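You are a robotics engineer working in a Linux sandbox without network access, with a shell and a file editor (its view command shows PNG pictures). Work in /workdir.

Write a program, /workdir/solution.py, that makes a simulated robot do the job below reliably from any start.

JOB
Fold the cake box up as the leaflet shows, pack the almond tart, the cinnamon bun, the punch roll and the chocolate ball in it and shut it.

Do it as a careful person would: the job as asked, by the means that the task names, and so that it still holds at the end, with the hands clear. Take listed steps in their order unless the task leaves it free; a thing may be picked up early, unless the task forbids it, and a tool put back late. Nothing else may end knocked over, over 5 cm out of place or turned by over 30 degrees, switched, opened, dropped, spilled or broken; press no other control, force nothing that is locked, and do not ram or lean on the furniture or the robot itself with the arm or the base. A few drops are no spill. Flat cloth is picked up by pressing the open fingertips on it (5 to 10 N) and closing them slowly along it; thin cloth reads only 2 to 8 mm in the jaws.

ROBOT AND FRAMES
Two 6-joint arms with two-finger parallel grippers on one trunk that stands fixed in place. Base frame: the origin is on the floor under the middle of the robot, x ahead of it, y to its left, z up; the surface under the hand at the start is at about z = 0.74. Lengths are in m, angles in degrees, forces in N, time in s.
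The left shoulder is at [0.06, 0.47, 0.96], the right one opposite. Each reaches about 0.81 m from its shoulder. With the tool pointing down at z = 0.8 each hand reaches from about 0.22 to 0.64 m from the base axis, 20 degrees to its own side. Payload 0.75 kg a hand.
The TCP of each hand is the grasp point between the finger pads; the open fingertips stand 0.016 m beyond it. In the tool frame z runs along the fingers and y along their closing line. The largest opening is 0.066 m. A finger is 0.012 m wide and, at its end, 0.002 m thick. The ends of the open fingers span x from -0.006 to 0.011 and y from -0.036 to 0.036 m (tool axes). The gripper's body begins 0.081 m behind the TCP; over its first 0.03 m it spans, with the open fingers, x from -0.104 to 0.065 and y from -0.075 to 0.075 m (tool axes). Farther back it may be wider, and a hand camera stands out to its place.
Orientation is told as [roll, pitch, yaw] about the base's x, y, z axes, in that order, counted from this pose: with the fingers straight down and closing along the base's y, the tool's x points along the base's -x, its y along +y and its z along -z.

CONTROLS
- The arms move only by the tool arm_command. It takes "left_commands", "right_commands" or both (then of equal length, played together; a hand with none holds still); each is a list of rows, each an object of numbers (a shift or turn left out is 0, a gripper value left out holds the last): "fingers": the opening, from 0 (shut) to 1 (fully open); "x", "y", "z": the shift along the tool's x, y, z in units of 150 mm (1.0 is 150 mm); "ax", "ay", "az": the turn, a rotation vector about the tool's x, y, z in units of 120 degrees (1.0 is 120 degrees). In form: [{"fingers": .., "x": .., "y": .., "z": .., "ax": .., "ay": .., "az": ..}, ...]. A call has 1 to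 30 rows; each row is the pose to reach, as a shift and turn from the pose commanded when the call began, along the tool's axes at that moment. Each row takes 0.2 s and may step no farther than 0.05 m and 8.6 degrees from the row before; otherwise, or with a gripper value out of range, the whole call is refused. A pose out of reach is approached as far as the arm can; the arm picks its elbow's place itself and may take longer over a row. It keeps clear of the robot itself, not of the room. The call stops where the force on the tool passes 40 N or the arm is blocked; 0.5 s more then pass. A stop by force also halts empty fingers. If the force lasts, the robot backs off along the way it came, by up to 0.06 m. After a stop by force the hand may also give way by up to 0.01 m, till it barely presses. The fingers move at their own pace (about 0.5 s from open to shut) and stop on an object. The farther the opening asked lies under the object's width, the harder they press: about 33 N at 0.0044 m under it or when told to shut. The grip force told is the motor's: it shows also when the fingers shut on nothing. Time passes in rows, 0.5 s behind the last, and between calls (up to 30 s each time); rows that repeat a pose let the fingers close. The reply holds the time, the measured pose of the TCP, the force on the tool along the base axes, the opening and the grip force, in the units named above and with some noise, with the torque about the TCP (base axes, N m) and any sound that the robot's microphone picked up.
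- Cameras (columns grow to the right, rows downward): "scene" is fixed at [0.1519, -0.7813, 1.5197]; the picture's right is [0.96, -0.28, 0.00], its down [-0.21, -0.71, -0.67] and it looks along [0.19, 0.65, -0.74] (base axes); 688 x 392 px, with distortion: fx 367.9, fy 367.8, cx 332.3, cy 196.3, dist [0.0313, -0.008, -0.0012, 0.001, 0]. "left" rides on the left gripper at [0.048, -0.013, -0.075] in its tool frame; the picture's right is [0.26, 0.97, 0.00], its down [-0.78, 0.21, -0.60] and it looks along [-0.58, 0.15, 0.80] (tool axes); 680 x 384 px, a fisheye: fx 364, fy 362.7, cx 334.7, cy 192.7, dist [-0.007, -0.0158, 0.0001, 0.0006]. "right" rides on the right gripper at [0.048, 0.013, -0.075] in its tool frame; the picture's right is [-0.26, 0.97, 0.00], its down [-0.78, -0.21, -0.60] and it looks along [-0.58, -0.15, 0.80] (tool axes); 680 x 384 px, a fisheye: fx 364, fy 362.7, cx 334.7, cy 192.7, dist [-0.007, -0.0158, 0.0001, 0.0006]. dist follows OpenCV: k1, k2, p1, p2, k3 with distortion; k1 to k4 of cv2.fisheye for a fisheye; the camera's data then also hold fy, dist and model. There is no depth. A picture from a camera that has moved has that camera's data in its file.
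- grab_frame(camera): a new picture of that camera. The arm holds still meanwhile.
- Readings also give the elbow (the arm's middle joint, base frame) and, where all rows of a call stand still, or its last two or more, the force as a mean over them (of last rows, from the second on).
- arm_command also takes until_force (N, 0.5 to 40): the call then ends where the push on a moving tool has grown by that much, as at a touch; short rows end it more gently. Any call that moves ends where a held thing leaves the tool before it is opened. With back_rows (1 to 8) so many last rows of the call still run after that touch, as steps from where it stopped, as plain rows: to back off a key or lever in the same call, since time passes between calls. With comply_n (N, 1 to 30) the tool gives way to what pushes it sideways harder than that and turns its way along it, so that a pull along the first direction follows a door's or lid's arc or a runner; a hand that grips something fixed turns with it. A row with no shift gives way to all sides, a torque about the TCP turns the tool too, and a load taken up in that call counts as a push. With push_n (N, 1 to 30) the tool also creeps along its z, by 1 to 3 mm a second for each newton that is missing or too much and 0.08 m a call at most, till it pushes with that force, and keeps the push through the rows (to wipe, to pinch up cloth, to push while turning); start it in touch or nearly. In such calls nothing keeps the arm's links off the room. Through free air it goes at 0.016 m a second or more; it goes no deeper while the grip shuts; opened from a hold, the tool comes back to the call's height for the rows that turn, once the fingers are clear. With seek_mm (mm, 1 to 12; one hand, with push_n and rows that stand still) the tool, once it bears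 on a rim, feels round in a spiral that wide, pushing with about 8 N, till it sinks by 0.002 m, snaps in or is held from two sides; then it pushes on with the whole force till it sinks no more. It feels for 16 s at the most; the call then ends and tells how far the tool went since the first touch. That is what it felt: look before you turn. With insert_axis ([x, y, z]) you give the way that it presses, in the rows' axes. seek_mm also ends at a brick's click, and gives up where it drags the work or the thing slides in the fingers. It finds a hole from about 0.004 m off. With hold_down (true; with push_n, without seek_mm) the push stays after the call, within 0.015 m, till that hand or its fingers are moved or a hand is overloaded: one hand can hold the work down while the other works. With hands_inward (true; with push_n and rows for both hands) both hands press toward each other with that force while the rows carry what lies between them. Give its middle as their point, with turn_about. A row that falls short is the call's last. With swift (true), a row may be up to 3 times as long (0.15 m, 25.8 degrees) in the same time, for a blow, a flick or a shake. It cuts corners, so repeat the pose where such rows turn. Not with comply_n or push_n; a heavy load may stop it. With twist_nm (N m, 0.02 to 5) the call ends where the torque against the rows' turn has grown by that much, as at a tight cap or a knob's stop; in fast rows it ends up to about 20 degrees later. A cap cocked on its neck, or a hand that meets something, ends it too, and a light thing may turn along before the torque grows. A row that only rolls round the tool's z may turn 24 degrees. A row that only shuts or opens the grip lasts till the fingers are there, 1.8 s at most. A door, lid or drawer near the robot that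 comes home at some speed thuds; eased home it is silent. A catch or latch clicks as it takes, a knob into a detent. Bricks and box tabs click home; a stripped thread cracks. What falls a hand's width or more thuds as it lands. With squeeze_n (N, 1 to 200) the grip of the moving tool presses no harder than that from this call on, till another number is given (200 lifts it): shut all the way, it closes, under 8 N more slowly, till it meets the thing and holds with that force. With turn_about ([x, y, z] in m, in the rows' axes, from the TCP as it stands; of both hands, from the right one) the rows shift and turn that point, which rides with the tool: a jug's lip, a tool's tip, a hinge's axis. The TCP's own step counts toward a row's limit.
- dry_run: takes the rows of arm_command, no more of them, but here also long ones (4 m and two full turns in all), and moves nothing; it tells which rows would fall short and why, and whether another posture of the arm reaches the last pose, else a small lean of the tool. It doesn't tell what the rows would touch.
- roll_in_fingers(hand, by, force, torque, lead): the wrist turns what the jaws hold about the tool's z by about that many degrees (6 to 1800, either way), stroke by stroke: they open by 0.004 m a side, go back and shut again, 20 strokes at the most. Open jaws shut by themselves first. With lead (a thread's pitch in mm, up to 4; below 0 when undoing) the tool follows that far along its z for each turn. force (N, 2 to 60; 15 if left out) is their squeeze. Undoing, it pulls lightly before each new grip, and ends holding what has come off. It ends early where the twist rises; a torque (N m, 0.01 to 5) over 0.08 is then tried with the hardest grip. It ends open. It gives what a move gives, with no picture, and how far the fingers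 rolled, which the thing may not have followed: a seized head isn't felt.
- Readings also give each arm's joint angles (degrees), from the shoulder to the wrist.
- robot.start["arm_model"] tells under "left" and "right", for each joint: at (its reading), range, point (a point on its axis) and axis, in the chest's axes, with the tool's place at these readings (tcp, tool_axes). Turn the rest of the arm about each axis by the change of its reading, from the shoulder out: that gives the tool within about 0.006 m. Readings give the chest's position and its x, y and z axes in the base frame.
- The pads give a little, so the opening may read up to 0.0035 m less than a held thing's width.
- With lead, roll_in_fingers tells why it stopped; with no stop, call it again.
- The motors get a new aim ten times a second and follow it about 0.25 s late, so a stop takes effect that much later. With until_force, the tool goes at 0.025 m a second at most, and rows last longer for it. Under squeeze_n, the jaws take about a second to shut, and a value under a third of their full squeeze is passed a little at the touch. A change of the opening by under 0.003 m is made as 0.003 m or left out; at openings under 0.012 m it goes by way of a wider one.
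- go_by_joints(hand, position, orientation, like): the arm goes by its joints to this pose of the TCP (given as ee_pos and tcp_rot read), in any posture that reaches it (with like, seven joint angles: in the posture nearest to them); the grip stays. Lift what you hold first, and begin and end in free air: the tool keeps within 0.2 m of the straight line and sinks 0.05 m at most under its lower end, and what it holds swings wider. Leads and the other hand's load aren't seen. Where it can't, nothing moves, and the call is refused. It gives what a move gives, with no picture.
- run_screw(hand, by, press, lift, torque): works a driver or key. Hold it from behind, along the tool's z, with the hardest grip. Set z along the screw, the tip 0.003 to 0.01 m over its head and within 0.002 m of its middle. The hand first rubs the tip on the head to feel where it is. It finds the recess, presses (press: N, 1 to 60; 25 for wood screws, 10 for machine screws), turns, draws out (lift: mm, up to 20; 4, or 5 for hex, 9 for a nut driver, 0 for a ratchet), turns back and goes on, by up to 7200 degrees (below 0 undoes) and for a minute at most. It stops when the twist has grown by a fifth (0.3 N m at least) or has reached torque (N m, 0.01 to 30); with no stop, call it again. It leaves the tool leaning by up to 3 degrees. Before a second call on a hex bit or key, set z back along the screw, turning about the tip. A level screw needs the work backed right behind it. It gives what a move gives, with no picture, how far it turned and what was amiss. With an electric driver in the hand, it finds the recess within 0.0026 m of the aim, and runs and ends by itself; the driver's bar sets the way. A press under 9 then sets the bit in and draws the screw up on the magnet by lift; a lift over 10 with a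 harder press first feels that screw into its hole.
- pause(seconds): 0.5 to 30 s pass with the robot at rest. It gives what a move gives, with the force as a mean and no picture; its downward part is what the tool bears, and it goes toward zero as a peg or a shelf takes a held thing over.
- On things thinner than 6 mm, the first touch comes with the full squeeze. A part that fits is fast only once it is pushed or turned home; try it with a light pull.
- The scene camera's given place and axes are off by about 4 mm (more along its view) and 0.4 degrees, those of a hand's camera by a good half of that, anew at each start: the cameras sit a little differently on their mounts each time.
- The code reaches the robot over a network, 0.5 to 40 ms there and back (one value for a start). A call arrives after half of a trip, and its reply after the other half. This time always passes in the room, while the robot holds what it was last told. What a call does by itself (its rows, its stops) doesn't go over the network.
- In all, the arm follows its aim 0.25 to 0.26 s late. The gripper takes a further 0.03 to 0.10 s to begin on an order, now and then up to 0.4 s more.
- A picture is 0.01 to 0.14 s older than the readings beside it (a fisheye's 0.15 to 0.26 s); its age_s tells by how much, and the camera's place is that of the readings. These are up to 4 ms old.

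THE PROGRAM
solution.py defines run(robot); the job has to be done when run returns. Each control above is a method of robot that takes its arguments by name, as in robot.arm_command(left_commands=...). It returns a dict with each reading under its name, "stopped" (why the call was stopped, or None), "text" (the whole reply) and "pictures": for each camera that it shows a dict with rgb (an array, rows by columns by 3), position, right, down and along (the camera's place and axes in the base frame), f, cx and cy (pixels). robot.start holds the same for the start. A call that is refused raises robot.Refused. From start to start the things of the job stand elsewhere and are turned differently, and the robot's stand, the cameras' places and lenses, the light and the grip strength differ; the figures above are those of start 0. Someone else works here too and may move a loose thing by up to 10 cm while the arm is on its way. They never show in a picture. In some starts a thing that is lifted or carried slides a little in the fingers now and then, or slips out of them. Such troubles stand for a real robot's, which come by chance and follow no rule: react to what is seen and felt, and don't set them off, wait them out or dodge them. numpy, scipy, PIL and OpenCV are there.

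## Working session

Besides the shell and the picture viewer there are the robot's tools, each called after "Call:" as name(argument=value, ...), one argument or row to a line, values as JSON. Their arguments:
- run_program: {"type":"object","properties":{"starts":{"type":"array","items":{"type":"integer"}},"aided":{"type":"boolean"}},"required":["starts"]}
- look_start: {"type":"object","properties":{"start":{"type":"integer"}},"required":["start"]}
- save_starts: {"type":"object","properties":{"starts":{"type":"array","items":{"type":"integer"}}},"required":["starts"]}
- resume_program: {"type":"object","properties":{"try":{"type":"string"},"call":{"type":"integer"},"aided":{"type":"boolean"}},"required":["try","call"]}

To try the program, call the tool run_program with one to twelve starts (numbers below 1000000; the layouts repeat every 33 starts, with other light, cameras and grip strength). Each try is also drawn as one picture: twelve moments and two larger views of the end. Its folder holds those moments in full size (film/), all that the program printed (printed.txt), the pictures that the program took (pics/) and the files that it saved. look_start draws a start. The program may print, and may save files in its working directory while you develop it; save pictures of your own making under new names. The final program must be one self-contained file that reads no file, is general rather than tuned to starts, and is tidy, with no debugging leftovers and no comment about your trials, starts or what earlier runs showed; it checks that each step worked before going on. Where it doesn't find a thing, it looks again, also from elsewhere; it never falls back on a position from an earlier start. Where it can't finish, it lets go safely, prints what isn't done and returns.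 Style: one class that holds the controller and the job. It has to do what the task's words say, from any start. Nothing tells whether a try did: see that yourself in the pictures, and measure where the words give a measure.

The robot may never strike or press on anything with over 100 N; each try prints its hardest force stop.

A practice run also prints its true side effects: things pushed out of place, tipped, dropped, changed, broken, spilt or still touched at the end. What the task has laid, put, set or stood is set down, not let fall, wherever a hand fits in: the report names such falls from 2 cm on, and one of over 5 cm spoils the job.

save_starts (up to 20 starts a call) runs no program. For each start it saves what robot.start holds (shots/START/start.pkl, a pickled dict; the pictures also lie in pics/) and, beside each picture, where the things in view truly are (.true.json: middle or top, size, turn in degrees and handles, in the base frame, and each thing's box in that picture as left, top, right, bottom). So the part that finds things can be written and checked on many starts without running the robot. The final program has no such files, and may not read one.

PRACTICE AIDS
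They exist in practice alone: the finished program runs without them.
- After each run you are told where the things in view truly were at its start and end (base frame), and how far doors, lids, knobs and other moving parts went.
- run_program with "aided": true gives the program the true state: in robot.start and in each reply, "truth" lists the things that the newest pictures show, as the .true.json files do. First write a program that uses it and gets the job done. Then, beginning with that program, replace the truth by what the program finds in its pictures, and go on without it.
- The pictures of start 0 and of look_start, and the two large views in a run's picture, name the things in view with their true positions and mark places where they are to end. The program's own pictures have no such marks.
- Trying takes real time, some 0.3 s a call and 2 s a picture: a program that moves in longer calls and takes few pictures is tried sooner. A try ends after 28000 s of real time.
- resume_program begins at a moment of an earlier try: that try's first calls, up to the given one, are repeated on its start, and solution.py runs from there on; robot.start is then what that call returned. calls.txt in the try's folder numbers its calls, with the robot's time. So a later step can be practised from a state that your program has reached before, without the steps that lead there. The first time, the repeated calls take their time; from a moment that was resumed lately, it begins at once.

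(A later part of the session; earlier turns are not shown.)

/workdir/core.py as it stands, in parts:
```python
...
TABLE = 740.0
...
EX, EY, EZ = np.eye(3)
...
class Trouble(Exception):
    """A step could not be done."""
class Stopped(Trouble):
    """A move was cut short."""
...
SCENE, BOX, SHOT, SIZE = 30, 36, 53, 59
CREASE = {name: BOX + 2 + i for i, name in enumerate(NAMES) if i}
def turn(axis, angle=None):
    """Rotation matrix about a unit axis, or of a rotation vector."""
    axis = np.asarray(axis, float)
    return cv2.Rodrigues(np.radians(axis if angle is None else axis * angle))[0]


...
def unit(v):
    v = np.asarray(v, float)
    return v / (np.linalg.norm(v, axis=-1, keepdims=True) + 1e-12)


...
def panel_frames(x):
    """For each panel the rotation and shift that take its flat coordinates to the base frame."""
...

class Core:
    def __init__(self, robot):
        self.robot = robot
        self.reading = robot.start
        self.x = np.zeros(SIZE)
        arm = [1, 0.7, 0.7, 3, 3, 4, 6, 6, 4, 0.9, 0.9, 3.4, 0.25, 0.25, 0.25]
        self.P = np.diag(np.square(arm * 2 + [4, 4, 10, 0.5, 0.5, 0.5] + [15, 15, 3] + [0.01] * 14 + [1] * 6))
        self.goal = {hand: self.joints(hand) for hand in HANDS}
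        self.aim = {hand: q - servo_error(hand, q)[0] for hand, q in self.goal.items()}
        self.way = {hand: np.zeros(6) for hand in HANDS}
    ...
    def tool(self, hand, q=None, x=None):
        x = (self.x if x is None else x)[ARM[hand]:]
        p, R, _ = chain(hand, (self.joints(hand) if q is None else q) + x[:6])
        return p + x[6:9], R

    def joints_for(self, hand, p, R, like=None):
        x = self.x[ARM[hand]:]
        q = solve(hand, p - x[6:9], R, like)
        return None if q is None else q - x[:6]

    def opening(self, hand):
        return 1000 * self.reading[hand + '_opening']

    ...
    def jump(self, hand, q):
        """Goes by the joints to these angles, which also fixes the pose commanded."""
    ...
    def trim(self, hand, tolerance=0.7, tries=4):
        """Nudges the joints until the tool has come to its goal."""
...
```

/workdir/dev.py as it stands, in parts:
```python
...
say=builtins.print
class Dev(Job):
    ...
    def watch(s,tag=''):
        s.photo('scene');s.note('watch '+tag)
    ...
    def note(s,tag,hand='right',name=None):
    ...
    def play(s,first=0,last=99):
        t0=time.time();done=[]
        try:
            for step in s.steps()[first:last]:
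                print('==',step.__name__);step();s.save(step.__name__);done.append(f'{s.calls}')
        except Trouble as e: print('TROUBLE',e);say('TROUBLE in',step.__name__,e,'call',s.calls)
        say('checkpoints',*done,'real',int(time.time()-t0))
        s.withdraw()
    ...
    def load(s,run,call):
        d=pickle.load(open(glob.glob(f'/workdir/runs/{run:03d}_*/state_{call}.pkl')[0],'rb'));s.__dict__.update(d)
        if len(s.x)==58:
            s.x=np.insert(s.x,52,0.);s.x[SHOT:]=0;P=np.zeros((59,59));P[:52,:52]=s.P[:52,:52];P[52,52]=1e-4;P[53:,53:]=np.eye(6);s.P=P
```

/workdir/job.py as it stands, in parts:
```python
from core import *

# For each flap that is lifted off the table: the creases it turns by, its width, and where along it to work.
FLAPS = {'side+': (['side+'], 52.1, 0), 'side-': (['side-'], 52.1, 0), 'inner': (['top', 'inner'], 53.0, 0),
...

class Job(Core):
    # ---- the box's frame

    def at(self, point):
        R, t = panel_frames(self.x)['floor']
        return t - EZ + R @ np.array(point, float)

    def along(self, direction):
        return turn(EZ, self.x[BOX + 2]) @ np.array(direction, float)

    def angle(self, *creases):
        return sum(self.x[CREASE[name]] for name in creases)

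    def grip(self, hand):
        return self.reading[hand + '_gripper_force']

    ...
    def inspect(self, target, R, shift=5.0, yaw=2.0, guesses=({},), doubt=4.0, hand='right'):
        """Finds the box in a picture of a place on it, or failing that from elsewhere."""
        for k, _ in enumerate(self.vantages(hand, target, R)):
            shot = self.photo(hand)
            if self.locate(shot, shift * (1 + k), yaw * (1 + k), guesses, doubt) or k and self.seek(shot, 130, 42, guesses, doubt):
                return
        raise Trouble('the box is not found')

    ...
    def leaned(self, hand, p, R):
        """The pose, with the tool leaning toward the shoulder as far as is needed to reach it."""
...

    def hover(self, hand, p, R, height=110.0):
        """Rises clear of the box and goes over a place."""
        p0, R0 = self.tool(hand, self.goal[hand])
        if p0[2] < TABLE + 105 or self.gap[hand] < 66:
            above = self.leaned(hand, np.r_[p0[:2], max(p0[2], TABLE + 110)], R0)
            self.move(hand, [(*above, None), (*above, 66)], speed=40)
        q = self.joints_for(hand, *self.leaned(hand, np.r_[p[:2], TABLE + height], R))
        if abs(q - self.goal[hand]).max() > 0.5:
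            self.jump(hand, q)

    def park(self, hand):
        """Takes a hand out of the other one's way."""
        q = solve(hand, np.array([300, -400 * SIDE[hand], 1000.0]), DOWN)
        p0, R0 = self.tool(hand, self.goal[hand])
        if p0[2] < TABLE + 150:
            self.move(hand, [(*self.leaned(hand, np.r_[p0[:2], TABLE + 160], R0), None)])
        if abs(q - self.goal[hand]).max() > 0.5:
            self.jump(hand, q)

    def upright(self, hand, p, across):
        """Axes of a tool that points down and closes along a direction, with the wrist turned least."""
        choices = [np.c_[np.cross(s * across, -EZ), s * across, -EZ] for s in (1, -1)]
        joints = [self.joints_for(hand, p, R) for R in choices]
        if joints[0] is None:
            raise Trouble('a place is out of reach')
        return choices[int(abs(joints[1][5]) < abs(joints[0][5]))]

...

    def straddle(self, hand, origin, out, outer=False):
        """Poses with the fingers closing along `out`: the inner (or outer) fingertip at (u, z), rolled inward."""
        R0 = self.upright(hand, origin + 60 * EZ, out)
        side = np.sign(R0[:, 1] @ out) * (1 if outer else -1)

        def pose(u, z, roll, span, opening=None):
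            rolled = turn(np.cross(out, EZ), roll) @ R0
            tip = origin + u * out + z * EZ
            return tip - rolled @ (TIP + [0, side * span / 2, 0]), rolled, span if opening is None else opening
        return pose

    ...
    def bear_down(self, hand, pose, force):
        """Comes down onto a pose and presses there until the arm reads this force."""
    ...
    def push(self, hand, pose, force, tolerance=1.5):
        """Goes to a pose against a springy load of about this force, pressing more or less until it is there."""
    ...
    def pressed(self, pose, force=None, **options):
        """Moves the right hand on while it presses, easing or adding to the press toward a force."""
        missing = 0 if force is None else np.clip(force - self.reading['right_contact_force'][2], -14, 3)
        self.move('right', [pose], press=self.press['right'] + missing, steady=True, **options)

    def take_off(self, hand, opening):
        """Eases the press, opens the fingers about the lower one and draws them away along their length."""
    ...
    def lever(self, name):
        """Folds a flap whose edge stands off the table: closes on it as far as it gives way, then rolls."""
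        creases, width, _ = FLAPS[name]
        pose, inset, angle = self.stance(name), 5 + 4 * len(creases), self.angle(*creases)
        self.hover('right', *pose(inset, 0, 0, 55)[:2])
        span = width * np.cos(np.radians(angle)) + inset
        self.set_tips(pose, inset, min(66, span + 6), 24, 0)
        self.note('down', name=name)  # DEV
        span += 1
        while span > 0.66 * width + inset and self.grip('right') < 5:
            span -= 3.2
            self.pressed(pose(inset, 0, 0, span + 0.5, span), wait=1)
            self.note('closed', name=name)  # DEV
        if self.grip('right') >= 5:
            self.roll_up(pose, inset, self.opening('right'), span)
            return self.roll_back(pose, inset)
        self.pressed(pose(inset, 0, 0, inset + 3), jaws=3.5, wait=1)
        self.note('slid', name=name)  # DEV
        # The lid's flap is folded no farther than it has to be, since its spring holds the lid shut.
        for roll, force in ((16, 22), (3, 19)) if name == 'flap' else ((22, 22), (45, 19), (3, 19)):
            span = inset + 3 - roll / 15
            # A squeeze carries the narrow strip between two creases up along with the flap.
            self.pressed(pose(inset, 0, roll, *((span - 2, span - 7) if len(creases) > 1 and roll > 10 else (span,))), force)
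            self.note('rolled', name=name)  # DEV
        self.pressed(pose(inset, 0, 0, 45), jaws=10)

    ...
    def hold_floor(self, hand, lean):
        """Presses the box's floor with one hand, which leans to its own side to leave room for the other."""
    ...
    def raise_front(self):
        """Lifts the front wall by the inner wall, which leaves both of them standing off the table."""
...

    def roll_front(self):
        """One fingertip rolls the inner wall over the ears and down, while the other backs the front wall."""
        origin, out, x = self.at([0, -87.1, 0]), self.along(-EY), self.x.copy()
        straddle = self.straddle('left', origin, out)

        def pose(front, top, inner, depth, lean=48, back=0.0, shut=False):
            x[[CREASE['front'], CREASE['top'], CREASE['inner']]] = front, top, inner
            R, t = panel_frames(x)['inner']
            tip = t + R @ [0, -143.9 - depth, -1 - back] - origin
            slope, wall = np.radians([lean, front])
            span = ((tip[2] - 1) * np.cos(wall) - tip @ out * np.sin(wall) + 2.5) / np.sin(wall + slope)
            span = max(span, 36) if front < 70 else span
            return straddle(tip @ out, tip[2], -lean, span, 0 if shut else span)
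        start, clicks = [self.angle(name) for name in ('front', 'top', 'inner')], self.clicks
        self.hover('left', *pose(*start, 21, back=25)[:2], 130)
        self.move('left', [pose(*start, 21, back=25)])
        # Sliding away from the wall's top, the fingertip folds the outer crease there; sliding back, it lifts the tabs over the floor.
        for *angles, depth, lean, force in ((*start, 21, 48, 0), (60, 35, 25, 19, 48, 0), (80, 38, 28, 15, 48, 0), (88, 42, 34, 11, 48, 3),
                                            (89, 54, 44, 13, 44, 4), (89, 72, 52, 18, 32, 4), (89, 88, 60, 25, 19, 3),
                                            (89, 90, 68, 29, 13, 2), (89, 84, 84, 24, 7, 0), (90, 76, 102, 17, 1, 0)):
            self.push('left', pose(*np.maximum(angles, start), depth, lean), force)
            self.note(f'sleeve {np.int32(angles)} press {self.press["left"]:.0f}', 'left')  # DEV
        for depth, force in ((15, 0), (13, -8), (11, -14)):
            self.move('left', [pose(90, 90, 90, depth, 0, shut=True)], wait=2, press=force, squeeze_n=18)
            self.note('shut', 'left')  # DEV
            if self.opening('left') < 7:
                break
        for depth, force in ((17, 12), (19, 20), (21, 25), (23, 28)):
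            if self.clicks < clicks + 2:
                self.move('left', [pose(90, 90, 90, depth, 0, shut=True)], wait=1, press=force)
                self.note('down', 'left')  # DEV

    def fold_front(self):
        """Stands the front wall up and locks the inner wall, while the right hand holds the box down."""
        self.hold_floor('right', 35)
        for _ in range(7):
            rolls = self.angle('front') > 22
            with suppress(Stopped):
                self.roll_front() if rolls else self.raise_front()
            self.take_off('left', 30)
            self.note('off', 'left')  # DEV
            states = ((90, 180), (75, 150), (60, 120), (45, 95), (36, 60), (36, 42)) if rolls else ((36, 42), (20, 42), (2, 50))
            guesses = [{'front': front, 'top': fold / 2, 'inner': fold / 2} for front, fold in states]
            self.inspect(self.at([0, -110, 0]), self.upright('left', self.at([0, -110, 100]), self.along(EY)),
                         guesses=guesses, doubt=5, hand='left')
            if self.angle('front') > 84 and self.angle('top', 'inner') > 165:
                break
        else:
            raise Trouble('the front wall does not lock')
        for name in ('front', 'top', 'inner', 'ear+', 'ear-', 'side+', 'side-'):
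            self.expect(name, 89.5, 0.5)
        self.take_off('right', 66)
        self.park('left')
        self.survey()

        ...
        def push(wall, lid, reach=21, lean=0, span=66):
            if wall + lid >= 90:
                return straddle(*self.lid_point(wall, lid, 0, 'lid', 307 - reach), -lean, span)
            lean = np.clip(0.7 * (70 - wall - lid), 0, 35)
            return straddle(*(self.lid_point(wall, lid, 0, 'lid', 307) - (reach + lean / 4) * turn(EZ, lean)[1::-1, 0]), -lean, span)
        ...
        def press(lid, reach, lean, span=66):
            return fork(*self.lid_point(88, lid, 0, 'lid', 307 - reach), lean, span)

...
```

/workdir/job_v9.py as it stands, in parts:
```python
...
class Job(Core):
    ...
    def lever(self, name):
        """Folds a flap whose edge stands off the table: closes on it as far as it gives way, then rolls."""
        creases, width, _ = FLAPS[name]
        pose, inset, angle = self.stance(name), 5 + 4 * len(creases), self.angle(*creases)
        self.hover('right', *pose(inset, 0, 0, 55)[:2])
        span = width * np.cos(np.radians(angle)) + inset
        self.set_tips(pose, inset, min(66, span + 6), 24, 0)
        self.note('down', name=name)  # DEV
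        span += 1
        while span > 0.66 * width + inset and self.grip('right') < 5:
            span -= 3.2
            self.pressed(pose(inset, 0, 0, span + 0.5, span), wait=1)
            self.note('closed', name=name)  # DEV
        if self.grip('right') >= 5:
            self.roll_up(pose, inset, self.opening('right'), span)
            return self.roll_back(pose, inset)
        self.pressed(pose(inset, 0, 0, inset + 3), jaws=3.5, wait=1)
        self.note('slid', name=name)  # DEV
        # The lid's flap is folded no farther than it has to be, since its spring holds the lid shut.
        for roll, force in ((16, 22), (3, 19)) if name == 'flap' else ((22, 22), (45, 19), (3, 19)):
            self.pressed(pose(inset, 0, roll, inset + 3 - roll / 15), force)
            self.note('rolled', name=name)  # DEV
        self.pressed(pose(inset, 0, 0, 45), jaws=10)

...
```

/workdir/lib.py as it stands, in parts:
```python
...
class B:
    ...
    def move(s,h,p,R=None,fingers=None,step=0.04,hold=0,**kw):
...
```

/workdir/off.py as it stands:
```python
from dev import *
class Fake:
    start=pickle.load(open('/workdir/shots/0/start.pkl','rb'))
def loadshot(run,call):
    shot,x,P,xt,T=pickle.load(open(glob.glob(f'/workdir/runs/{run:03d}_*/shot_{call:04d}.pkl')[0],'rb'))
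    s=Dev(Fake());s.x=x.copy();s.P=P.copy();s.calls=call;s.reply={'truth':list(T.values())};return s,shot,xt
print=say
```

```bash
cd /workdir && sed 's/ heel+ -.. heel- -..//; s/| box \[[^]]*\]//' runs/068_start32/log.txt | tail -30 | cut -c1-220
```

```text
[585] sleeve [34 21 21] press 0: tips [  -6.8 -158.6   28.9] [  -6.7 -134.6   55.7] op 36.0 g 0.1 F [ 4. -5.  3.]  0 front 35 top 23 inner 24 side+ 82 side- 81 ear+ 81 ear- 81
[586] sleeve [60 35 25] press 0: tips [  -8.  -125.2   40.2] [  -8.1 -101.1   67. ] op 36.0 g 0.1 F [ 6. -6.  2.]  0 front 60 top 30 inner 33 side+ 82 side- 81 ear+ 84 ear- 84
[587] sleeve [80 38 28] press 0: tips [ -7.9 -95.2  48.4] [ -7.9 -79.1  66.3] op 24.1 g 0.5 F [ 4. -7.  4.]  0 front 77 top 34 inner 39 side+ 82 side- 81 ear+ 87 ear- 87
[588] sleeve [88 42 34] press 3: tips [ -8.3 -88.3  43.8] [ -8.4 -72.   62. ] op 24.4 g 2.2 F [ 5. -8.  5.]  0 front 85 top 37 inner 45 side+ 82 side- 82 ear+ 89 ear- 91
[591] sleeve [89 54 44] press 7: tips [ -8.8 -86.8  37.8] [ -8.6 -66.7  57.4] op 28.1 g 1.5 F [ 2. -4.  6.]  0 front 89 top 41 inner 54 side+ 84 side- 84 ear+ 92 ear- 96
[594] sleeve [89 72 52] press 9: tips [ -7.1 -87.   31. ] [ -7.1 -63.1  45.8] op 28.1 g 1.3 F [ 4. -5.  6.]  0 front 89 top 48 inner 79 side+ 86 side- 86 ear+ 90 ear- 90
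[595] STOP stopped in row 5 (left hand): the held thing left the tool; the commanded pose is now the measured one: tips [ -6.5 -84.9  29.3] [ -6.5 -64.9  36.3] op 21.1 g 1.9 F [ 4. -4.  1.]  0 front 89 top 50 inner 97 si
[597] sleeve [89 88 60] press 5: tips [ -5.7 -84.9  25. ] [ -5.6 -65.2  31.8] op 20.8 g 1.1 F [ 3. -5.  5.]  0 front 89 top 51 inner 101 side+ 87 side- 87 ear+ 90 ear- 90
[598] sleeve [89 90 68] press 2: tips [ -4.5 -85.6  22. ] [ -4.5 -65.3  26.8] op 20.8 g 1.0 F [  5. -10.   3.]  0 front 89 top 51 inner 106 side+ 87 side- 87 ear+ 90 ear- 90
[602] sleeve [89 84 84] press -9: tips [ -5.4 -84.   27.4] [ -5.5 -70.2  29.1] op 13.9 g 3.1 F [-4.  3. -1.]  0 front 90 top 61 inner 104 side+ 89 side- 89 ear+ 90 ear- 90
[603] STOP stopped in row 3 (left hand): the held thing left the tool; the commanded pose is now the measured one: tips [ -5.6 -84.3  31.9] [ -5.5 -75.4  32. ] op 8.9 g 1.2 F [-1.  2. -1.]  0 front 90 top 62 inner 112 si
[607] sleeve [ 90  76 102] press -8: tips [ -5.7 -83.7  35. ] [ -5.7 -75.1  35.1] op 8.6 g 2.8 F [-6.  8. -1.]  0 front 90 top 60 inner 113 side+ 88 side- 88 ear+ 90 ear- 90
[608] shut: tips [ -5.7 -83.7  35.5] [ -5.7 -78.1  35.5] op 5.6 g 16.4 F [  7. -16.   1.]  1 front 90 top 75 inner 105 side+ 89 side- 89 ear+ 90 ear- 90
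[609] down: tips [ -5.3 -83.8  33.9] [ -5.3 -78.2  33.8] op 5.6 g 16.0 F [  5. -11.   8.]  0 front 90 top 75 inner 106 side+ 89 side- 89 ear+ 90 ear- 90
[610] down: tips [ -5.4 -83.5  33.8] [ -5.3 -77.9  33.8] op 5.6 g 16.0 F [ 3. -7. 15.]  0 front 90 top 75 inner 106 side+ 89 side- 89 ear+ 90 ear- 90
[611] down: tips [ -5.5 -83.8  31.1] [ -5.4 -77.9  31.1] op 5.9 g 17.4 F [ 5. -9. 20.]  0 front 90 top 75 inner 106 side+ 89 side- 89 ear+ 90 ear- 90
[612] down: tips [ -5.5 -83.9  26.5] [ -5.5 -78.   26.4] op 5.9 g 17.2 F [ 4. -7. 20.]  0 front 90 top 75 inner 105 side+ 89 side- 89 ear+ 90 ear- 90
[614] watch : tips [-36.9  27.9   7.8] [28.8 27.5  7.5] op 65.7 g 0.0 F [0. 0. 0.]  0 front 90 top 74 inner 105 side+ 89 side- 89 ear+ 90 ear- 90
```

```bash
cd /workdir && python3 - <<'E'
s=open('job.py').read()
s=s.replace("""            span = inset + 3 - roll / 15
            # A squeeze carries the narrow strip between two creases up along with the flap.
            self.pressed(pose(inset, 0, roll, *((span - 2, span - 7) if len(creases) > 1 and roll > 10 else (span,))), force)
""","""            self.pressed(pose(inset, 0, roll, inset + 3 - roll / 15), force)
""")
s=s.replace('''    def straddle(self, hand, origin, out, outer=False):''','''    def straddle(self, hand, origin, out, outer=False, pitch=0.0):''')
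s=s.replace('''        R0 = self.upright(hand, origin + 60 * EZ, out)
''','''        R0 = turn(out, pitch) @ self.upright(hand, origin + 60 * EZ, out)
''')
old=s[s.index("    def roll_front(self):"):s.index("    def fold_front(self):")]
new='''    def roll_front(self):
        """One left fingertip rolls the inner wall over the ears and down, while the other backs the front wall."""
        origin, out, x = self.at([30, -87.1, 0]), self.along(-EY), self.x.copy()
        straddle = self.straddle('left', origin, out, pitch=-16)

        def pose(front, fold, depth, back=0.0, shut=False):
            x[[CREASE['front'], CREASE['top'], CREASE['inner']]] = front, fold / 2, fold / 2
            R, t = panel_frames(x)['inner']
            tip = t + R @ [0, -143.9 - depth, -1 - back] - origin
            lean = min(48, 180 - front - fold / 2)
            slope, wall = np.radians([lean, front])
            span = ((tip[2] - 1) * np.cos(wall) - tip @ out * np.sin(wall) + 2.5) / np.sin(wall + slope)
            span = max(span, 36) if front < 70 else span
            return straddle(tip @ out, tip[2], -lean, span, 0 if shut else span)
        start = self.angle('front'), self.angle('top', 'inner'), 21
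        self.hover('left', *pose(*start, 25)[:2], 130)
        self.move('left', [pose(*start, 25)])
        for front, fold, depth in (start, (60, 60, 22), (80, 66, 23), (88, 76, 24), (89, 100, 26), (89, 125, 28), (89, 150, 28),
                                   (89, 165, 23), (90, 178, 17)):
            self.push('left', pose(max(front, start[0]), max(fold, start[1]), depth), 3 if 70 < fold < 160 else 0)
            self.note(f'sleeve {fold:.0f} press {self.press["left"]:.0f}', 'left')  # DEV
        # Tabs that catch on the floor are drawn up over it.
        for depth, force in ((16, 0), (14, -8), (12, -14)):
            self.move('left', [pose(90, 180, depth, shut=True)], wait=2, press=force, squeeze_n=18)
            self.note('shut', 'left')  # DEV
            if 3 < self.opening('left') < 7:
                return self.move('left', [pose(90, 180, depth, shut=True)], wait=1, press=3, squeeze_n=6)
        raise Stopped('the inner wall is not down')

    def lock_front(self):
        """Presses on the wall's top with the back of a right finger; returns whether the tabs have clicked."""
        pose, clicks = self.straddle('right', self.at([-55, -84, 0]), self.along(unit([0.5, -0.87, 0]))), self.clicks
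        self.hover('right', *pose(-25, 0, 45, 0)[:2], opening=0)
        self.move('right', [pose(13, 80, 45, 0), pose(13, 62, 45, 0)], speed=15)
        self.trim('right', 1.5, 1)
        for force in (12, 20, 26, 31):
            if self.clicks < clicks + 2:
                self.bear_down('right', pose(13, 53, 45, 0), force)
                self.note('ridge')  # DEV
        self.move('right', [pose(13, 56, 45, 0), pose(10, 75, 45, 0), pose(-25, 110, 45, 0)])
        return self.clicks > clicks

'''
s=s.replace(old,new)
old=s[s.index("    def hover(self"):s.index("    def park(")]
new='''    def hover(self, hand, p, R, height=110.0, opening=66):
        """Rises clear of the box and goes over a place."""
        p0, R0 = self.tool(hand, self.goal[hand])
        if p0[2] < TABLE + 105 or self.gap[hand] != opening:
            above = self.leaned(hand, np.r_[p0[:2], max(p0[2], TABLE + 110)], R0)
            self.move(hand, [(*above, None), (*above, opening)], speed=40)
        q = self.joints_for(hand, *self.leaned(hand, np.r_[p[:2], TABLE + height], R))
        if abs(q - self.goal[hand]).max() > 0.5:
            self.jump(hand, q)

'''
s=s.replace(old,new)
open('job.py','w').write(s)
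E
cat > t20.py <<'E'
from off import *
s=Dev(Fake());s.load(65,582)
for box in [(340,-135,180),(360,-135,180)]:
  for pitch in (0,-16):
    s.x[BOX:BOX+3]=box
    pose=s.straddle('left',s.at([30,-87.1,0]),s.along(-EY),pitch=pitch);print(box,pitch);q=None
    for u,z,roll in ((47,55,48),(0,70,48),(-25,64,48),(-30,52,41),(-30,41,28),(-22,32,15),(-8,35,0)):
        p,R,_=pose(u,z,-roll,30);q=s.joints_for('left',p,R,q);print('  ',roll,q,p,R[:,2]*10)
  pose=s.straddle('right', s.at([-55, -84, 0]), s.along(unit([0.5, -0.87, 0])));p,R,_=pose(13,53,45,0);print(s.joints_for('right',p,R),p,R.T*10)
E
python3 t20.py
```

```text
(340, -135, 180) 0
   48 [ 49.6  34.9 109.8  98.9  32.2 -40. ] [313.7  21.  794.6] [-0.  -7.4 -6.7]
   48 [ 53.7  37.  100.6  89.   29.1 -25.2] [313.7 -26.  809.6] [-0.  -7.4 -6.7]
   48 [ 55.6  40.4  94.9  85.6  27.9 -19.9] [313.7 -51.  803.6] [-0.  -7.4 -6.7]
   41 [57.1 41.9 89.6 61.2 26.8  5. ] [313.7 -56.1 794.2] [-0.  -6.6 -7.5]
   28 [59.5 44.6 79.4 25.2 36.4 41.2] [313.7 -57.1 788.1] [-0.  -4.7 -8.8]
   15 [61.5 48.9 68.   8.9 52.6 56.7] [313.7 -51.3 783.6] [-0.  -2.6 -9.7]
   0 [63.5 56.  50.9 -0.5 75.4 63.9] [313.7 -40.9 791. ] [  0.   0. -10.]
(340, -135, 180) -16
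   48 [ 57.4  32.5 117.2 154.1  24.2 -87.1] [309.1  21.3 794.8] [ 2.8 -7.1 -6.4]
   48 [ 61.   34.3 107.7 152.2  16.5 -82. ] [309.1 -25.7 809.8] [ 2.8 -7.1 -6.4]
   48 [ 62.7  37.8 102.  153.   14.  -81.4] [309.1 -50.7 803.8] [ 2.8 -7.1 -6.4]
   41 [ 64.   39.2  96.8  88.7   4.7 -18.1] [309.1 -55.8 794.5] [ 2.8 -6.3 -7.3]
   28 [  65.9   41.5   87.3  168.2  -16.6 -100. ] [309.1 -57.  788.4] [ 2.8 -4.5 -8.5]
   15 [ 67.6  45.2  76.9 164.8 -35.6 -99.9] [309.1 -51.2 784. ] [ 2.8 -2.5 -9.3]
   0 [  69.2   50.8   62.8  162.4  -58.3 -102.8] [309.1 -40.9 791.4] [ 2.8 -0.  -9.6]
[ 35.3  47.5  77.9  56.9  63.  -21. ] [397.4 -47.7 804.3] [[-8.7 -5.   0. ]
 [-3.5  6.1  7.1]
 [-3.5  6.1 -7.1]]
(360, -135, 180) 0
   48 [ 47.4  36.4 106.4  93.7  33.2 -36. ] [333.7  21.  794.6] [-0.  -7.4 -6.7]
   48 [ 51.6  38.5  97.2  84.2  30.6 -21.5] [333.7 -26.  809.6] [-0.  -7.4 -6.7]
   48 [ 53.5  42.   91.6  80.9  29.5 -16.2] [333.7 -51.  803.6] [-0.  -7.4 -6.7]
   41 [55.1 43.6 86.2 58.2 29.   6.8] [333.7 -56.1 794.2] [-0.  -6.6 -7.5]
   28 [57.6 46.4 75.8 25.1 38.8 40. ] [333.7 -57.1 788.1] [-0.  -4.7 -8.8]
   15 [59.7 51.  63.9  9.1 54.8 55. ] [333.7 -51.3 783.6] [-0.  -2.6 -9.7]
   0 [61.8 58.8 45.5 -0.5 78.1 62.1] [333.7 -40.9 791. ] [  0.   0. -10.]
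(360, -135, 180) -16
   48 [ 54.8  33.6 114.6 147.   23.5 -81.8] [329.1  21.3 794.8] [ 2.8 -7.1 -6.4]
   48 [ 58.6  35.5 105.2 141.9  16.1 -73.3] [329.1 -25.7 809.8] [ 2.8 -7.1 -6.4]
   48 [ 60.3  39.   99.4 140.7  13.6 -70.7] [329.1 -50.7 803.8] [ 2.8 -7.1 -6.4]
   41 [61.7 40.4 94.2 66.1  6.5  2.9] [329.1 -55.8 794.5] [ 2.8 -6.3 -7.3]
   28 [63.8 42.8 84.6 -8.  23.3 74.4] [329.1 -57.  788.4] [ 2.8 -4.5 -8.5]
   15 [ 65.5  46.7  74.1 -13.8  42.2  76.9] [329.1 -51.2 784. ] [ 2.8 -2.5 -9.3]
   0 [ 67.2  52.5  59.4 -17.1  65.   74.7] [329.1 -40.9 791.4] [ 2.8 -0.  -9.6]
[ 34.   50.3  72.1  55.3  65.7 -19.1] [417.4 -47.7 804.3] [[-8.7 -5.   0. ]
 [-3.5  6.1  7.1]
 [-3.5  6.1 -7.1]]
```

```bash
cd /workdir && python3 - <<'E'
s=open('job.py').read()
s=s.replace("""        straddle = self.straddle('left', origin, out, pitch=-16)
""","")
s=s.replace("""            return straddle(tip @ out, tip[2], -lean, span, 0 if shut else span)
""","""            # Toward the end the hand leans aside, to leave room for the other.
            straddle = self.straddle('left', origin, out, pitch=-np.interp(fold, (125, 178), (0, 20)))
            return straddle(tip @ out, tip[2], -lean, span, 0 if shut else span)
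""")
open('job.py','w').write(s)
E
cat > solution.py <<'E'
import sys;sys.path.insert(0,'/workdir')
from dev import *
def run(robot):
    s=Dev(robot);s.load(65,582)
    s.roll_front();s.take_off('right',66)
    try: say(s.lock_front())
    except Trouble as e: say(e)
    s.watch()
    s.take_off('left',30);s.watch()
E
```

```text
(no output)
```

Call:
resume_program(
  try="065_start32",
  call=582,
  aided=true,
)

```text
start 32: the program ran to its end; ended at 752 s after 32 calls; force stops 0; side effects: none; picture: runs/069_start32/film.png
truly, at the start (base frame, m): cake box middle [0.39, -0.216, 0.741], turned -164.0 degrees; almond tart middle [0.358, 0.042, 0.752], turned 168.0 degrees; cake box inside top [0.39, -0.217, 0.742], turned -164.0 degrees; cinnamon bun middle [0.464, 0.049, 0.753], turned -25.0 degrees; punch roll middle [0.397, 0.278, 0.752], turned -37.0 degrees; chocolate ball middle [0.435, 0.127, 0.756], turned 173.0 degrees; cake box front wall middle [0.359, -0.107, 0.741], turned to 0.0 degrees (shut 90.0, open 0.0); cake box wall top middle [0.351, -0.08, 0.741], turned to 0.0 degrees (shut 90.0, open 0.0); cake box right front ear middle [0.254, -0.136, 0.741], turned to 0.0 degrees (shut 90.0, open 0.0); cake box inner wall middle [0.343, -0.053, 0.741], turned to 0.0 degrees (shut 90.0, open 0.0); cake box right side middle [0.285, -0.246, 0.741], turned to -0.0 degrees (shut 90.0, open 0.0); cake box left front ear middle [0.464, -0.076, 0.741], turned to -0.0 degrees (shut 90.0, open 0.0); cake box left side middle [0.495, -0.186, 0.741], turned to -0.0 degrees (shut 90.0, open 0.0); cake box back wall middle [0.421, -0.325, 0.741], turned to -0.0 degrees (shut 90.0, open 0.0); cake box right back ear middle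 [0.316, -0.354, 0.741], turned to 0.0 degrees (shut 90.0, open 0.0); cake box left back ear middle [0.526, -0.294, 0.741], turned to 0.0 degrees (shut 90.0, open 0.0)
truly, at the end (base frame, m): cake box middle [0.33, -0.134, 0.741], turned -178.0 degrees; almond tart middle [0.347, 0.202, 0.752], turned 168.0 degrees; cake box inside top [0.33, -0.135, 0.742], turned -178.0 degrees; cinnamon bun middle [0.466, 0.202, 0.753], turned -24.0 degrees; punch roll middle [0.397, 0.278, 0.752], turned -37.0 degrees; chocolate ball middle [0.551, 0.217, 0.756], turned 174.0 degrees; cake box inner wall middle [0.327, -0.039, 0.794], turned to 74.1 degrees (shut 90.0, open 0.0); cake box wall top middle [0.326, -0.015, 0.784], turned to 37.8 degrees (shut 90.0, open 0.0); cake box right front ear middle [0.272, -0.049, 0.767], turned to 86.9 degrees (shut 90.0, open 0.0); cake box left front ear middle [0.382, -0.046, 0.767], turned to 86.9 degrees (shut 90.0, open 0.0); cake box left side middle [0.414, -0.131, 0.767], turned to 88.6 degrees (shut 90.0, open 0.0); cake box front wall middle [0.326, -0.031, 0.762], turned to 51.9 degrees (shut 90.0, open 0.0); cake box right side middle [0.246, -0.137, 0.767], turned to 88.6 degrees (shut 90.0, open 0.0); cake box left back ear middle [0.424, -0.243, 0.767], turned to -14.1 degrees (shut 90.0, open 0.0); cake box back wall middle [0.333, -0.247, 0.741], turned to -0.0 degrees (shut 90.0, open 0.0); cake box right back ear middle [0.238, -0.247, 0.766], turned to -23.1 degrees (shut 90.0, open 0.0)
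truly, parts that move: cake box front wall turns from 90 (shut) to 0 (open) degrees: 0 at the start, 0 to 90.5 on the way, 51.9 at the end; cake box wall top turns from 90 (shut) to 0 (open) degrees: 0 at the start, 0 to 69.4 on the way, 37.8 at the end; cake box right front ear turns from 90 (shut) to 0 (open) degrees: 0 at the start, 0 to 93.6 on the way, 86.9 at the end; cake box inner wall turns from 90 (shut) to 0 (open) degrees: 0 at the start, 0 to 125.3 on the way, 74.1 at the end; cake box right side turns from 90 (shut) to 0 (open) degrees: -0 at the start, -0 to 88.6 on the way, 88.6 at the end; cake box left front ear turns from 90 (shut) to 0 (open) degrees: -0 at the start, -0 to 97.1 on the way, 86.9 at the end; cake box left side turns from 90 (shut) to 0 (open) degrees: -0 at the start, -0 to 88.6 on the way, 88.6 at the end; cake box back wall turns from 90 (shut) to 0 (open) degrees: -0 at the start, -1.9 to -0 on the way, -0 at the end
False
```

```bash
cd /workdir && sed 's/ heel+ -.. heel- -..//' runs/069_start32/log.txt | tail -30 | cut -c1-250
```

```text
[585] sleeve 43 press 0: tips [  23.4 -159.5   28.4] [  23.5 -135.5   55.2] op 36.0 g 0.1 F [ 4. -5.  3.] | box [ 333.8 -133.8  180.2] 0 front 35 top 22 inner 23 side+ 82 side- 81 ear+ 81 ear- 81
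[586] sleeve 60 press 0: tips [  22.4 -124.3   43.2] [  22.4 -100.2   69.9] op 36.0 g 0.1 F [ 5. -6.  2.] | box [ 333.7 -133.8  180.2] 0 front 60 top 30 inner 33 side+ 82 side- 81 ear+ 84 ear- 83
[587] sleeve 66 press 0: tips [ 22.1 -95.3  44.7] [ 22.  -73.1  69.1] op 33.0 g 0.0 F [ 4. -7.  3.] | box [ 333.9 -133.5  180.1] 0 front 77 top 35 inner 41 side+ 82 side- 81 ear+ 87 ear- 87
[588] sleeve 76 press 3: tips [ 22.1 -88.5  33.3] [ 21.7 -60.8  63.9] op 41.3 g 0.9 F [ 3. -6.  5.] | box [ 333.9 -133.6  180.1] 0 front 84 top 38 inner 47 side+ 82 side- 82 ear+ 89 ear- 91
[589] sleeve 100 press 3: tips [ 21.3 -85.5  27.3] [ 21.3 -54.5  54.5] op 41.3 g 0.7 F [ 4. -8.  5.] | box [ 333.9 -133.5  180.1] 0 front 90 top 41 inner 59 side+ 84 side- 85 ear+ 94 ear- 97
[590] sleeve 125 press 3: tips [ 22.8 -85.5  24.8] [ 23.  -54.5  41.7] op 35.3 g 0.7 F [ 1. -3.  4.] | box [ 334.2 -133.5  180.2] 0 front 88 top 50 inner 74 side+ 86 side- 86 ear+ 89 ear- 89
[593] sleeve 150 press 6: tips [ 24.  -85.4  24.9] [ 24.  -63.9  31.1] op 22.4 g 0.8 F [ 2. -5.  4.] | box [ 334.2 -133.4  180.2] 0 front 89 top 52 inner 99 side+ 87 side- 87 ear+ 90 ear- 90
[594] sleeve 165 press 0: tips [ 25.5 -85.1  29.7] [ 25.7 -70.4  31.9] op 14.9 g 0.7 F [ 2. -6.  1.] | box [ 334.4 -133.3  180.3] 0 front 89 top 51 inner 112 side+ 88 side- 88 ear+ 90 ear- 90
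[595] STOP stopped in row 4 (left hand): the held thing left the tool; the commanded pose is now the measured one: tips [ 26.4 -83.9  37.2] [ 26.5 -74.7  37.4] op 9.2 g 1.0 F [ 0. -3. -0.] | box [ 334.4 -133.2  180.3] 0 front 90 top 50 inner 121 side
[596] sleeve 178 press 0: tips [ 26.4 -83.9  37.2] [ 26.5 -74.7  37.4] op 9.2 g 1.8 F [ 4. -9.  2.] | box [ 334.4 -133.2  180.3] 0 front 90 top 50 inner 121 side+ 88 side- 88 ear+ 90 ear- 90
[597] shut: tips [ 26.  -83.2  37. ] [ 26.1 -77.9  37. ] op 5.3 g 17.3 F [ 3. -8.  3.] | box [ 334.4 -133.3  180.3] 0 front 90 top 54 inner 125 side+ 88 side- 88 ear+ 90 ear- 90
[603] ridge: tips [-54.  -90.5  54.1] [-54.  -90.5  54.1] op 0.0 g 25.4 F [ 7.  6. 10.] | box [ 334.4 -133.8  180.3] 0 front 90 top 55 inner 124 side+ 88 side- 88 ear+ 90 ear- 90
[605] ridge: tips [-54.5 -90.6  53.9] [-54.5 -90.6  53.9] op 0.0 g 25.4 F [ 9.  8. 20.] | box [ 334.8 -133.5  180.5] 0 front 90 top 56 inner 124 side+ 88 side- 88 ear+ 90 ear- 90
[607] ridge: tips [-53.9 -90.9  53. ] [-53.9 -90.9  53. ] op 0.0 g 25.3 F [ 8.  8. 24.] | box [ 335.6 -133.4  180.3] 1 front 90 top 69 inner 112 side+ 89 side- 89 ear+ 90 ear- 90
[610] ridge: tips [-54.6 -90.7  53. ] [-54.6 -90.7  53. ] op 0.0 g 25.4 F [ 3.  4. 30.] | box [ 336.4 -132.9  180.9] 1 front 90 top 69 inner 111 side+ 89 side- 89 ear+ 90 ear- 90
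[612] watch : tips [-74.8 -56.4 111.8] [-74.8 -56.4 111.8] op 0.0 g 25.4 F [-3. -3. -4.] | box [ 336.6 -133.   180.9] 0 front 90 top 68 inner 112 side+ 89 side- 89 ear+ 90 ear- 90
[614] watch : tips [-82.5 -55.8 112. ] [-82.5 -55.8 112. ] op 0.0 g 25.1 F [-4. -3. -4.] | box [ 329.6 -134.   181.8] 0 front 52 top 38 inner 74 side+ 89 side- 89 ear+ 87 ear- 87
```

```bash
cd /workdir && python3 - <<'E'
s=open('job.py').read()
old=s[s.index("        pose, clicks = self.straddle('right', self.at([-55"):s.index("    def fold_front(self):")]
new='''        pose, clicks = self.straddle('right', self.at([-45, -84, 0]), self.along(-EY)), self.clicks
        self.hover('right', *pose(-25, 0, 66, 0)[:2], opening=0)
        self.move('right', [pose(15, 85, 66, 0), pose(15, 67, 66, 0)], speed=15)
        self.trim('right', 1.5, 1)
        for force in (12, 18, 24, 30):
            if self.clicks < clicks + 2:
                self.bear_down('right', pose(15, 58, 66, 0), force)
                self.note(f'ridge {self.grip("left")}')  # DEV
        self.move('right', [pose(15, 62, 66, 0), pose(10, 80, 66, 0), pose(-25, 110, 66, 0)])
        return self.clicks > clicks

'''
s=s.replace(old,new)
open('job.py','w').write(s)
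E
```

```text
(no output)
```

Call:
resume_program(
  try="065_start32",
  call=582,
  aided=true,
)

```text
start 32: the program ran to its end; ended at 750 s after 32 calls; force stops 0; side effects: none; picture: runs/070_start32/film.png
truly, at the start (base frame, m): cake box middle [0.39, -0.216, 0.741], turned -164.0 degrees; almond tart middle [0.358, 0.042, 0.752], turned 168.0 degrees; cake box inside top [0.39, -0.217, 0.742], turned -164.0 degrees; cinnamon bun middle [0.464, 0.049, 0.753], turned -25.0 degrees; punch roll middle [0.397, 0.278, 0.752], turned -37.0 degrees; chocolate ball middle [0.435, 0.127, 0.756], turned 173.0 degrees; cake box front wall middle [0.359, -0.107, 0.741], turned to 0.0 degrees (shut 90.0, open 0.0); cake box wall top middle [0.351, -0.08, 0.741], turned to 0.0 degrees (shut 90.0, open 0.0); cake box right front ear middle [0.254, -0.136, 0.741], turned to 0.0 degrees (shut 90.0, open 0.0); cake box inner wall middle [0.343, -0.053, 0.741], turned to 0.0 degrees (shut 90.0, open 0.0); cake box right side middle [0.285, -0.246, 0.741], turned to -0.0 degrees (shut 90.0, open 0.0); cake box left front ear middle [0.464, -0.076, 0.741], turned to -0.0 degrees (shut 90.0, open 0.0); cake box left side middle [0.495, -0.186, 0.741], turned to -0.0 degrees (shut 90.0, open 0.0); cake box back wall middle [0.421, -0.325, 0.741], turned to -0.0 degrees (shut 90.0, open 0.0); cake box right back ear middle [0.316, -0.354, 0.741], turned to 0.0 degrees (shut 90.0, open 0.0); cake box left back ear middle [0.526, -0.294, 0.741], turned to 0.0 degrees (shut 90.0, open 0.0)
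truly, at the end (base frame, m): cake box middle [0.335, -0.133, 0.741], turned -180.0 degrees; almond tart middle [0.347, 0.202, 0.752], turned 168.0 degrees; cake box inside top [0.335, -0.135, 0.742], turned -180.0 degrees; cinnamon bun middle [0.466, 0.202, 0.753], turned -24.0 degrees; punch roll middle [0.397, 0.278, 0.752], turned -37.0 degrees; chocolate ball middle [0.551, 0.217, 0.756], turned 174.0 degrees; cake box wall top middle [0.335, -0.048, 0.793], turned to 87.9 degrees (shut 90.0, open 0.0); cake box left front ear middle [0.389, -0.048, 0.767], turned to 89.6 degrees (shut 90.0, open 0.0); cake box right front ear middle [0.28, -0.049, 0.767], turned to 89.6 degrees (shut 90.0, open 0.0); cake box left side middle [0.419, -0.133, 0.767], turned to 89.2 degrees (shut 90.0, open 0.0); cake box inner wall middle [0.335, -0.051, 0.768], turned to 91.2 degrees (shut 90.0, open 0.0); cake box front wall middle [0.335, -0.046, 0.767], turned to 89.5 degrees (shut 90.0, open 0.0); cake box right side middle [0.251, -0.134, 0.767], turned to 89.2 degrees (shut 90.0, open 0.0); cake box back wall middle [0.335, -0.247, 0.741], turned to -0.0 degrees (shut 90.0, open 0.0); cake box right back ear middle [0.241, -0.244, 0.767], turned to -23.1 degrees (shut 90.0, open 0.0); cake box lid middle [0.336, -0.356, 0.741], turned to 0.0 degrees (shut 90.0, open 0.0)
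truly, parts that move: cake box front wall turns from 90 (shut) to 0 (open) degrees: 0 at the start, 0 to 90.7 on the way, 89.5 at the end; cake box wall top turns from 90 (shut) to 0 (open) degrees: 0 at the start, 0 to 89.7 on the way, 87.9 at the end; cake box right front ear turns from 90 (shut) to 0 (open) degrees: 0 at the start, 0 to 94.4 on the way, 89.6 at the end; cake box inner wall turns from 90 (shut) to 0 (open) degrees: 0 at the start, 0 to 125.4 on the way, 91.2 at the end; cake box right side turns from 90 (shut) to 0 (open) degrees: -0 at the start, -0 to 89.2 on the way, 89.2 at the end; cake box left front ear turns from 90 (shut) to 0 (open) degrees: -0 at the start, -0 to 98.2 on the way, 89.6 at the end; cake box left side turns from 90 (shut) to 0 (open) degrees: -0 at the start, -0 to 89.2 on the way, 89.2 at the end; cake box back wall turns from 90 (shut) to 0 (open) degrees: -0 at the start, -0.8 to -0 on the way, -0 at the end
True
```

```bash
cd /workdir && sed 's/ heel+ -.. heel- -..//' runs/070_start32/log.txt | tail -9 | cut -c1-250
```

```text
[592] sleeve 150 press 3: tips [ 23.7 -85.7  25.7] [ 23.9 -63.8  32.1] op 22.8 g 1.0 F [ 3. -8.  3.] | box [ 334.4 -133.7  180.3] 0 front 89 top 51 inner 99 side+ 88 side- 88 ear+ 90 ear- 90
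[596] sleeve 165 press 5: tips [ 25.3 -84.2  31. ] [ 25.5 -70.2  33.1] op 14.2 g 1.5 F [-1.  2.  4.] | box [ 334.4 -133.4  180.3] 0 front 89 top 50 inner 111 side+ 88 side- 88 ear+ 90 ear- 90
[597] sleeve 178 press 0: tips [ 27.  -83.7  37. ] [ 27.1 -75.1  37.2] op 8.6 g 1.5 F [ 4. -9.  1.] | box [ 334.4 -133.2  180.3] 0 front 90 top 50 inner 122 side+ 88 side- 88 ear+ 90 ear- 90
[598] shut: tips [ 27.1 -82.9  37.1] [ 27.1 -77.9  37.1] op 5.0 g 17.3 F [ 1. -3.  1.] | box [ 334.4 -133.3  180.3] 0 front 90 top 54 inner 125 side+ 88 side- 88 ear+ 90 ear- 90
[606] ridge 8.0: tips [-49.6 -93.7  57.4] [-49.6 -93.7  57.4] op 0.0 g 25.3 F [ 8.  4. 12.] | box [ 334.6 -133.1  180.3] 0 front 90 top 55 inner 124 side+ 88 side- 88 ear+ 90 ear- 90
[608] ridge 7.9: tips [-49.6 -94.   57.3] [-49.6 -94.   57.3] op 0.0 g 25.2 F [ 5.  3. 17.] | box [ 334.6 -133.   180.2] 0 front 90 top 56 inner 124 side+ 88 side- 88 ear+ 90 ear- 90
[610] ridge 6.2: tips [-49.4 -93.5  54.6] [-49.4 -93.5  54.6] op 0.0 g 25.4 F [ 6.  5. 25.] | box [ 335.4 -132.8  180.3] 1 front 90 top 90 inner 91 side+ 89 side- 89 ear+ 90 ear- 90 heard: click, click
[612] watch : tips [-50.2 -53.9 109.5] [-50.2 -53.9 109.5] op 0.0 g 25.1 F [-6. -4. -5.] | box [ 335.2 -133.2  180.2] 0 front 90 top 90 inner 91 side+ 89 side- 89 ear+ 90 ear- 90
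[614] watch : tips [-49.7 -53.7 109.6] [-49.7 -53.7 109.6] op 0.0 g 24.9 F [-6. -5. -5.] | box [ 335.2 -133.3  180.2] 0 front 90 top 88 inner 91 side+ 89 side- 89 ear+ 90 ear- 90
```

```bash
cd /workdir && python3 - <<'E'
s=open('job.py').read()
old=s[s.index("    def lock_front(self):"):s.index("        for name in ('front', 'top', 'inner', 'ear+', 'ear-', 'side+', 'side-'):")]
new='''    def lock_front(self, clicks):
        """Presses on the wall's top with the back of a right finger, until the count of clicks is reached."""
        pose = self.straddle('right', self.at([-45, -84, 0]), self.along(-EY))
        self.take_off('right', 66)
        self.hover('right', *pose(-60, 0, 66, 0)[:2], opening=0)
        self.move('right', [pose(15, 85, 66, 0), pose(15, 67, 66, 0)], speed=15)
        self.trim('right', 1.5, 1)
        with suppress(Stopped):
            for force in (14, 21, 27, 32):
                if self.clicks < clicks:
                    self.bear_down('right', pose(15, 58, 66, 0), force)
                    self.note(f'ridge {self.grip("left")}')  # DEV
        self.move('right', [pose(15, 62, 66, 0), pose(10, 80, 66, 0), pose(-80, 115, 66, 0)])

    def fold_front(self):
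        """Stands the front wall up and locks the inner wall, while the right hand holds the box down."""
        self.hold_floor('right', 35)
        for _ in range(7):
            rolls, clicks = self.angle('front') > 22, self.clicks + 2
            with suppress(Stopped):
                self.roll_front() if rolls else self.raise_front()
                if rolls and self.clicks < clicks:
                    self.lock_front(clicks)
            if not self.press['right']:
                self.hold_floor('right', 35)
            self.take_off('left', 30 if self.clicks >= clicks or not rolls else 66)
            self.note('off', 'left')  # DEV
            states = ((90, 180), (75, 150), (60, 120), (50, 100), (36, 60), (36, 42)) if rolls else ((36, 42), (20, 42), (2, 50))
            guesses = [{'front': front, 'top': fold / 2, 'inner': fold / 2} for front, fold in states]
            self.inspect(self.at([0, -110, 0]), self.upright('left', self.at([0, -110, 100]), self.along(EY)),
                         guesses=guesses, doubt=5, hand='left')
            if self.angle('front') > 84 and self.angle('top', 'inner') > 165 and self.clicks >= clicks - 1:
                break
        else:
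            raise Trouble('the front wall does not lock')
'''
s=s.replace(old,new)
s=s.replace("return self.move('left', [pose(90, 180, depth, shut=True)], wait=1, press=3, squeeze_n=6)","return self.move('left', [pose(90, 180, depth + 1, shut=True)], wait=1, press=7, squeeze_n=6)")
open('job.py','w').write(s)
E
cat > solution.py <<'E'
import sys;sys.path.insert(0,'/workdir')
from dev import *
def run(robot):
    Dev(robot).play()
E
cat > merge.py <<'E'
import re,sys
def clean(t): return ''.join(l for l in t.splitlines(True) if not l.rstrip().endswith('# DEV'))
core,job=clean(open('/workdir/core.py').read()),clean(open('/workdir/job.py').read())
chead,cbody=core.split('class Core:\n')
jhead,jbody=job.split('class Job(Core):\n')
jhead=jhead.replace('from core import *\n\n','')
doc='''"""Folds a cake box up from its flat blank, packs four pastries in it and shuts it."""\n'''
cls='class Job:\n    """Keeps an estimate of the arms, the cameras and the box, fitted to pictures, and does the job with it."""\n\n'
out=doc+chead+jhead+cls+cbody.rstrip('\n')+'\n\n'+jbody.rstrip('\n')+'\n\n\ndef run(robot):\n    Job(robot).run()\n'
open(sys.argv[1] if len(sys.argv)>1 else '/workdir/final.py','w').write(out)
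E
python3 merge.py && python3 -c "import final" && wc final.py; python3 -m pyflakes final.py 2>&1 | head
```

```text
 1571 10568 81716 final.py
python3.13: No module named pyflakes
```

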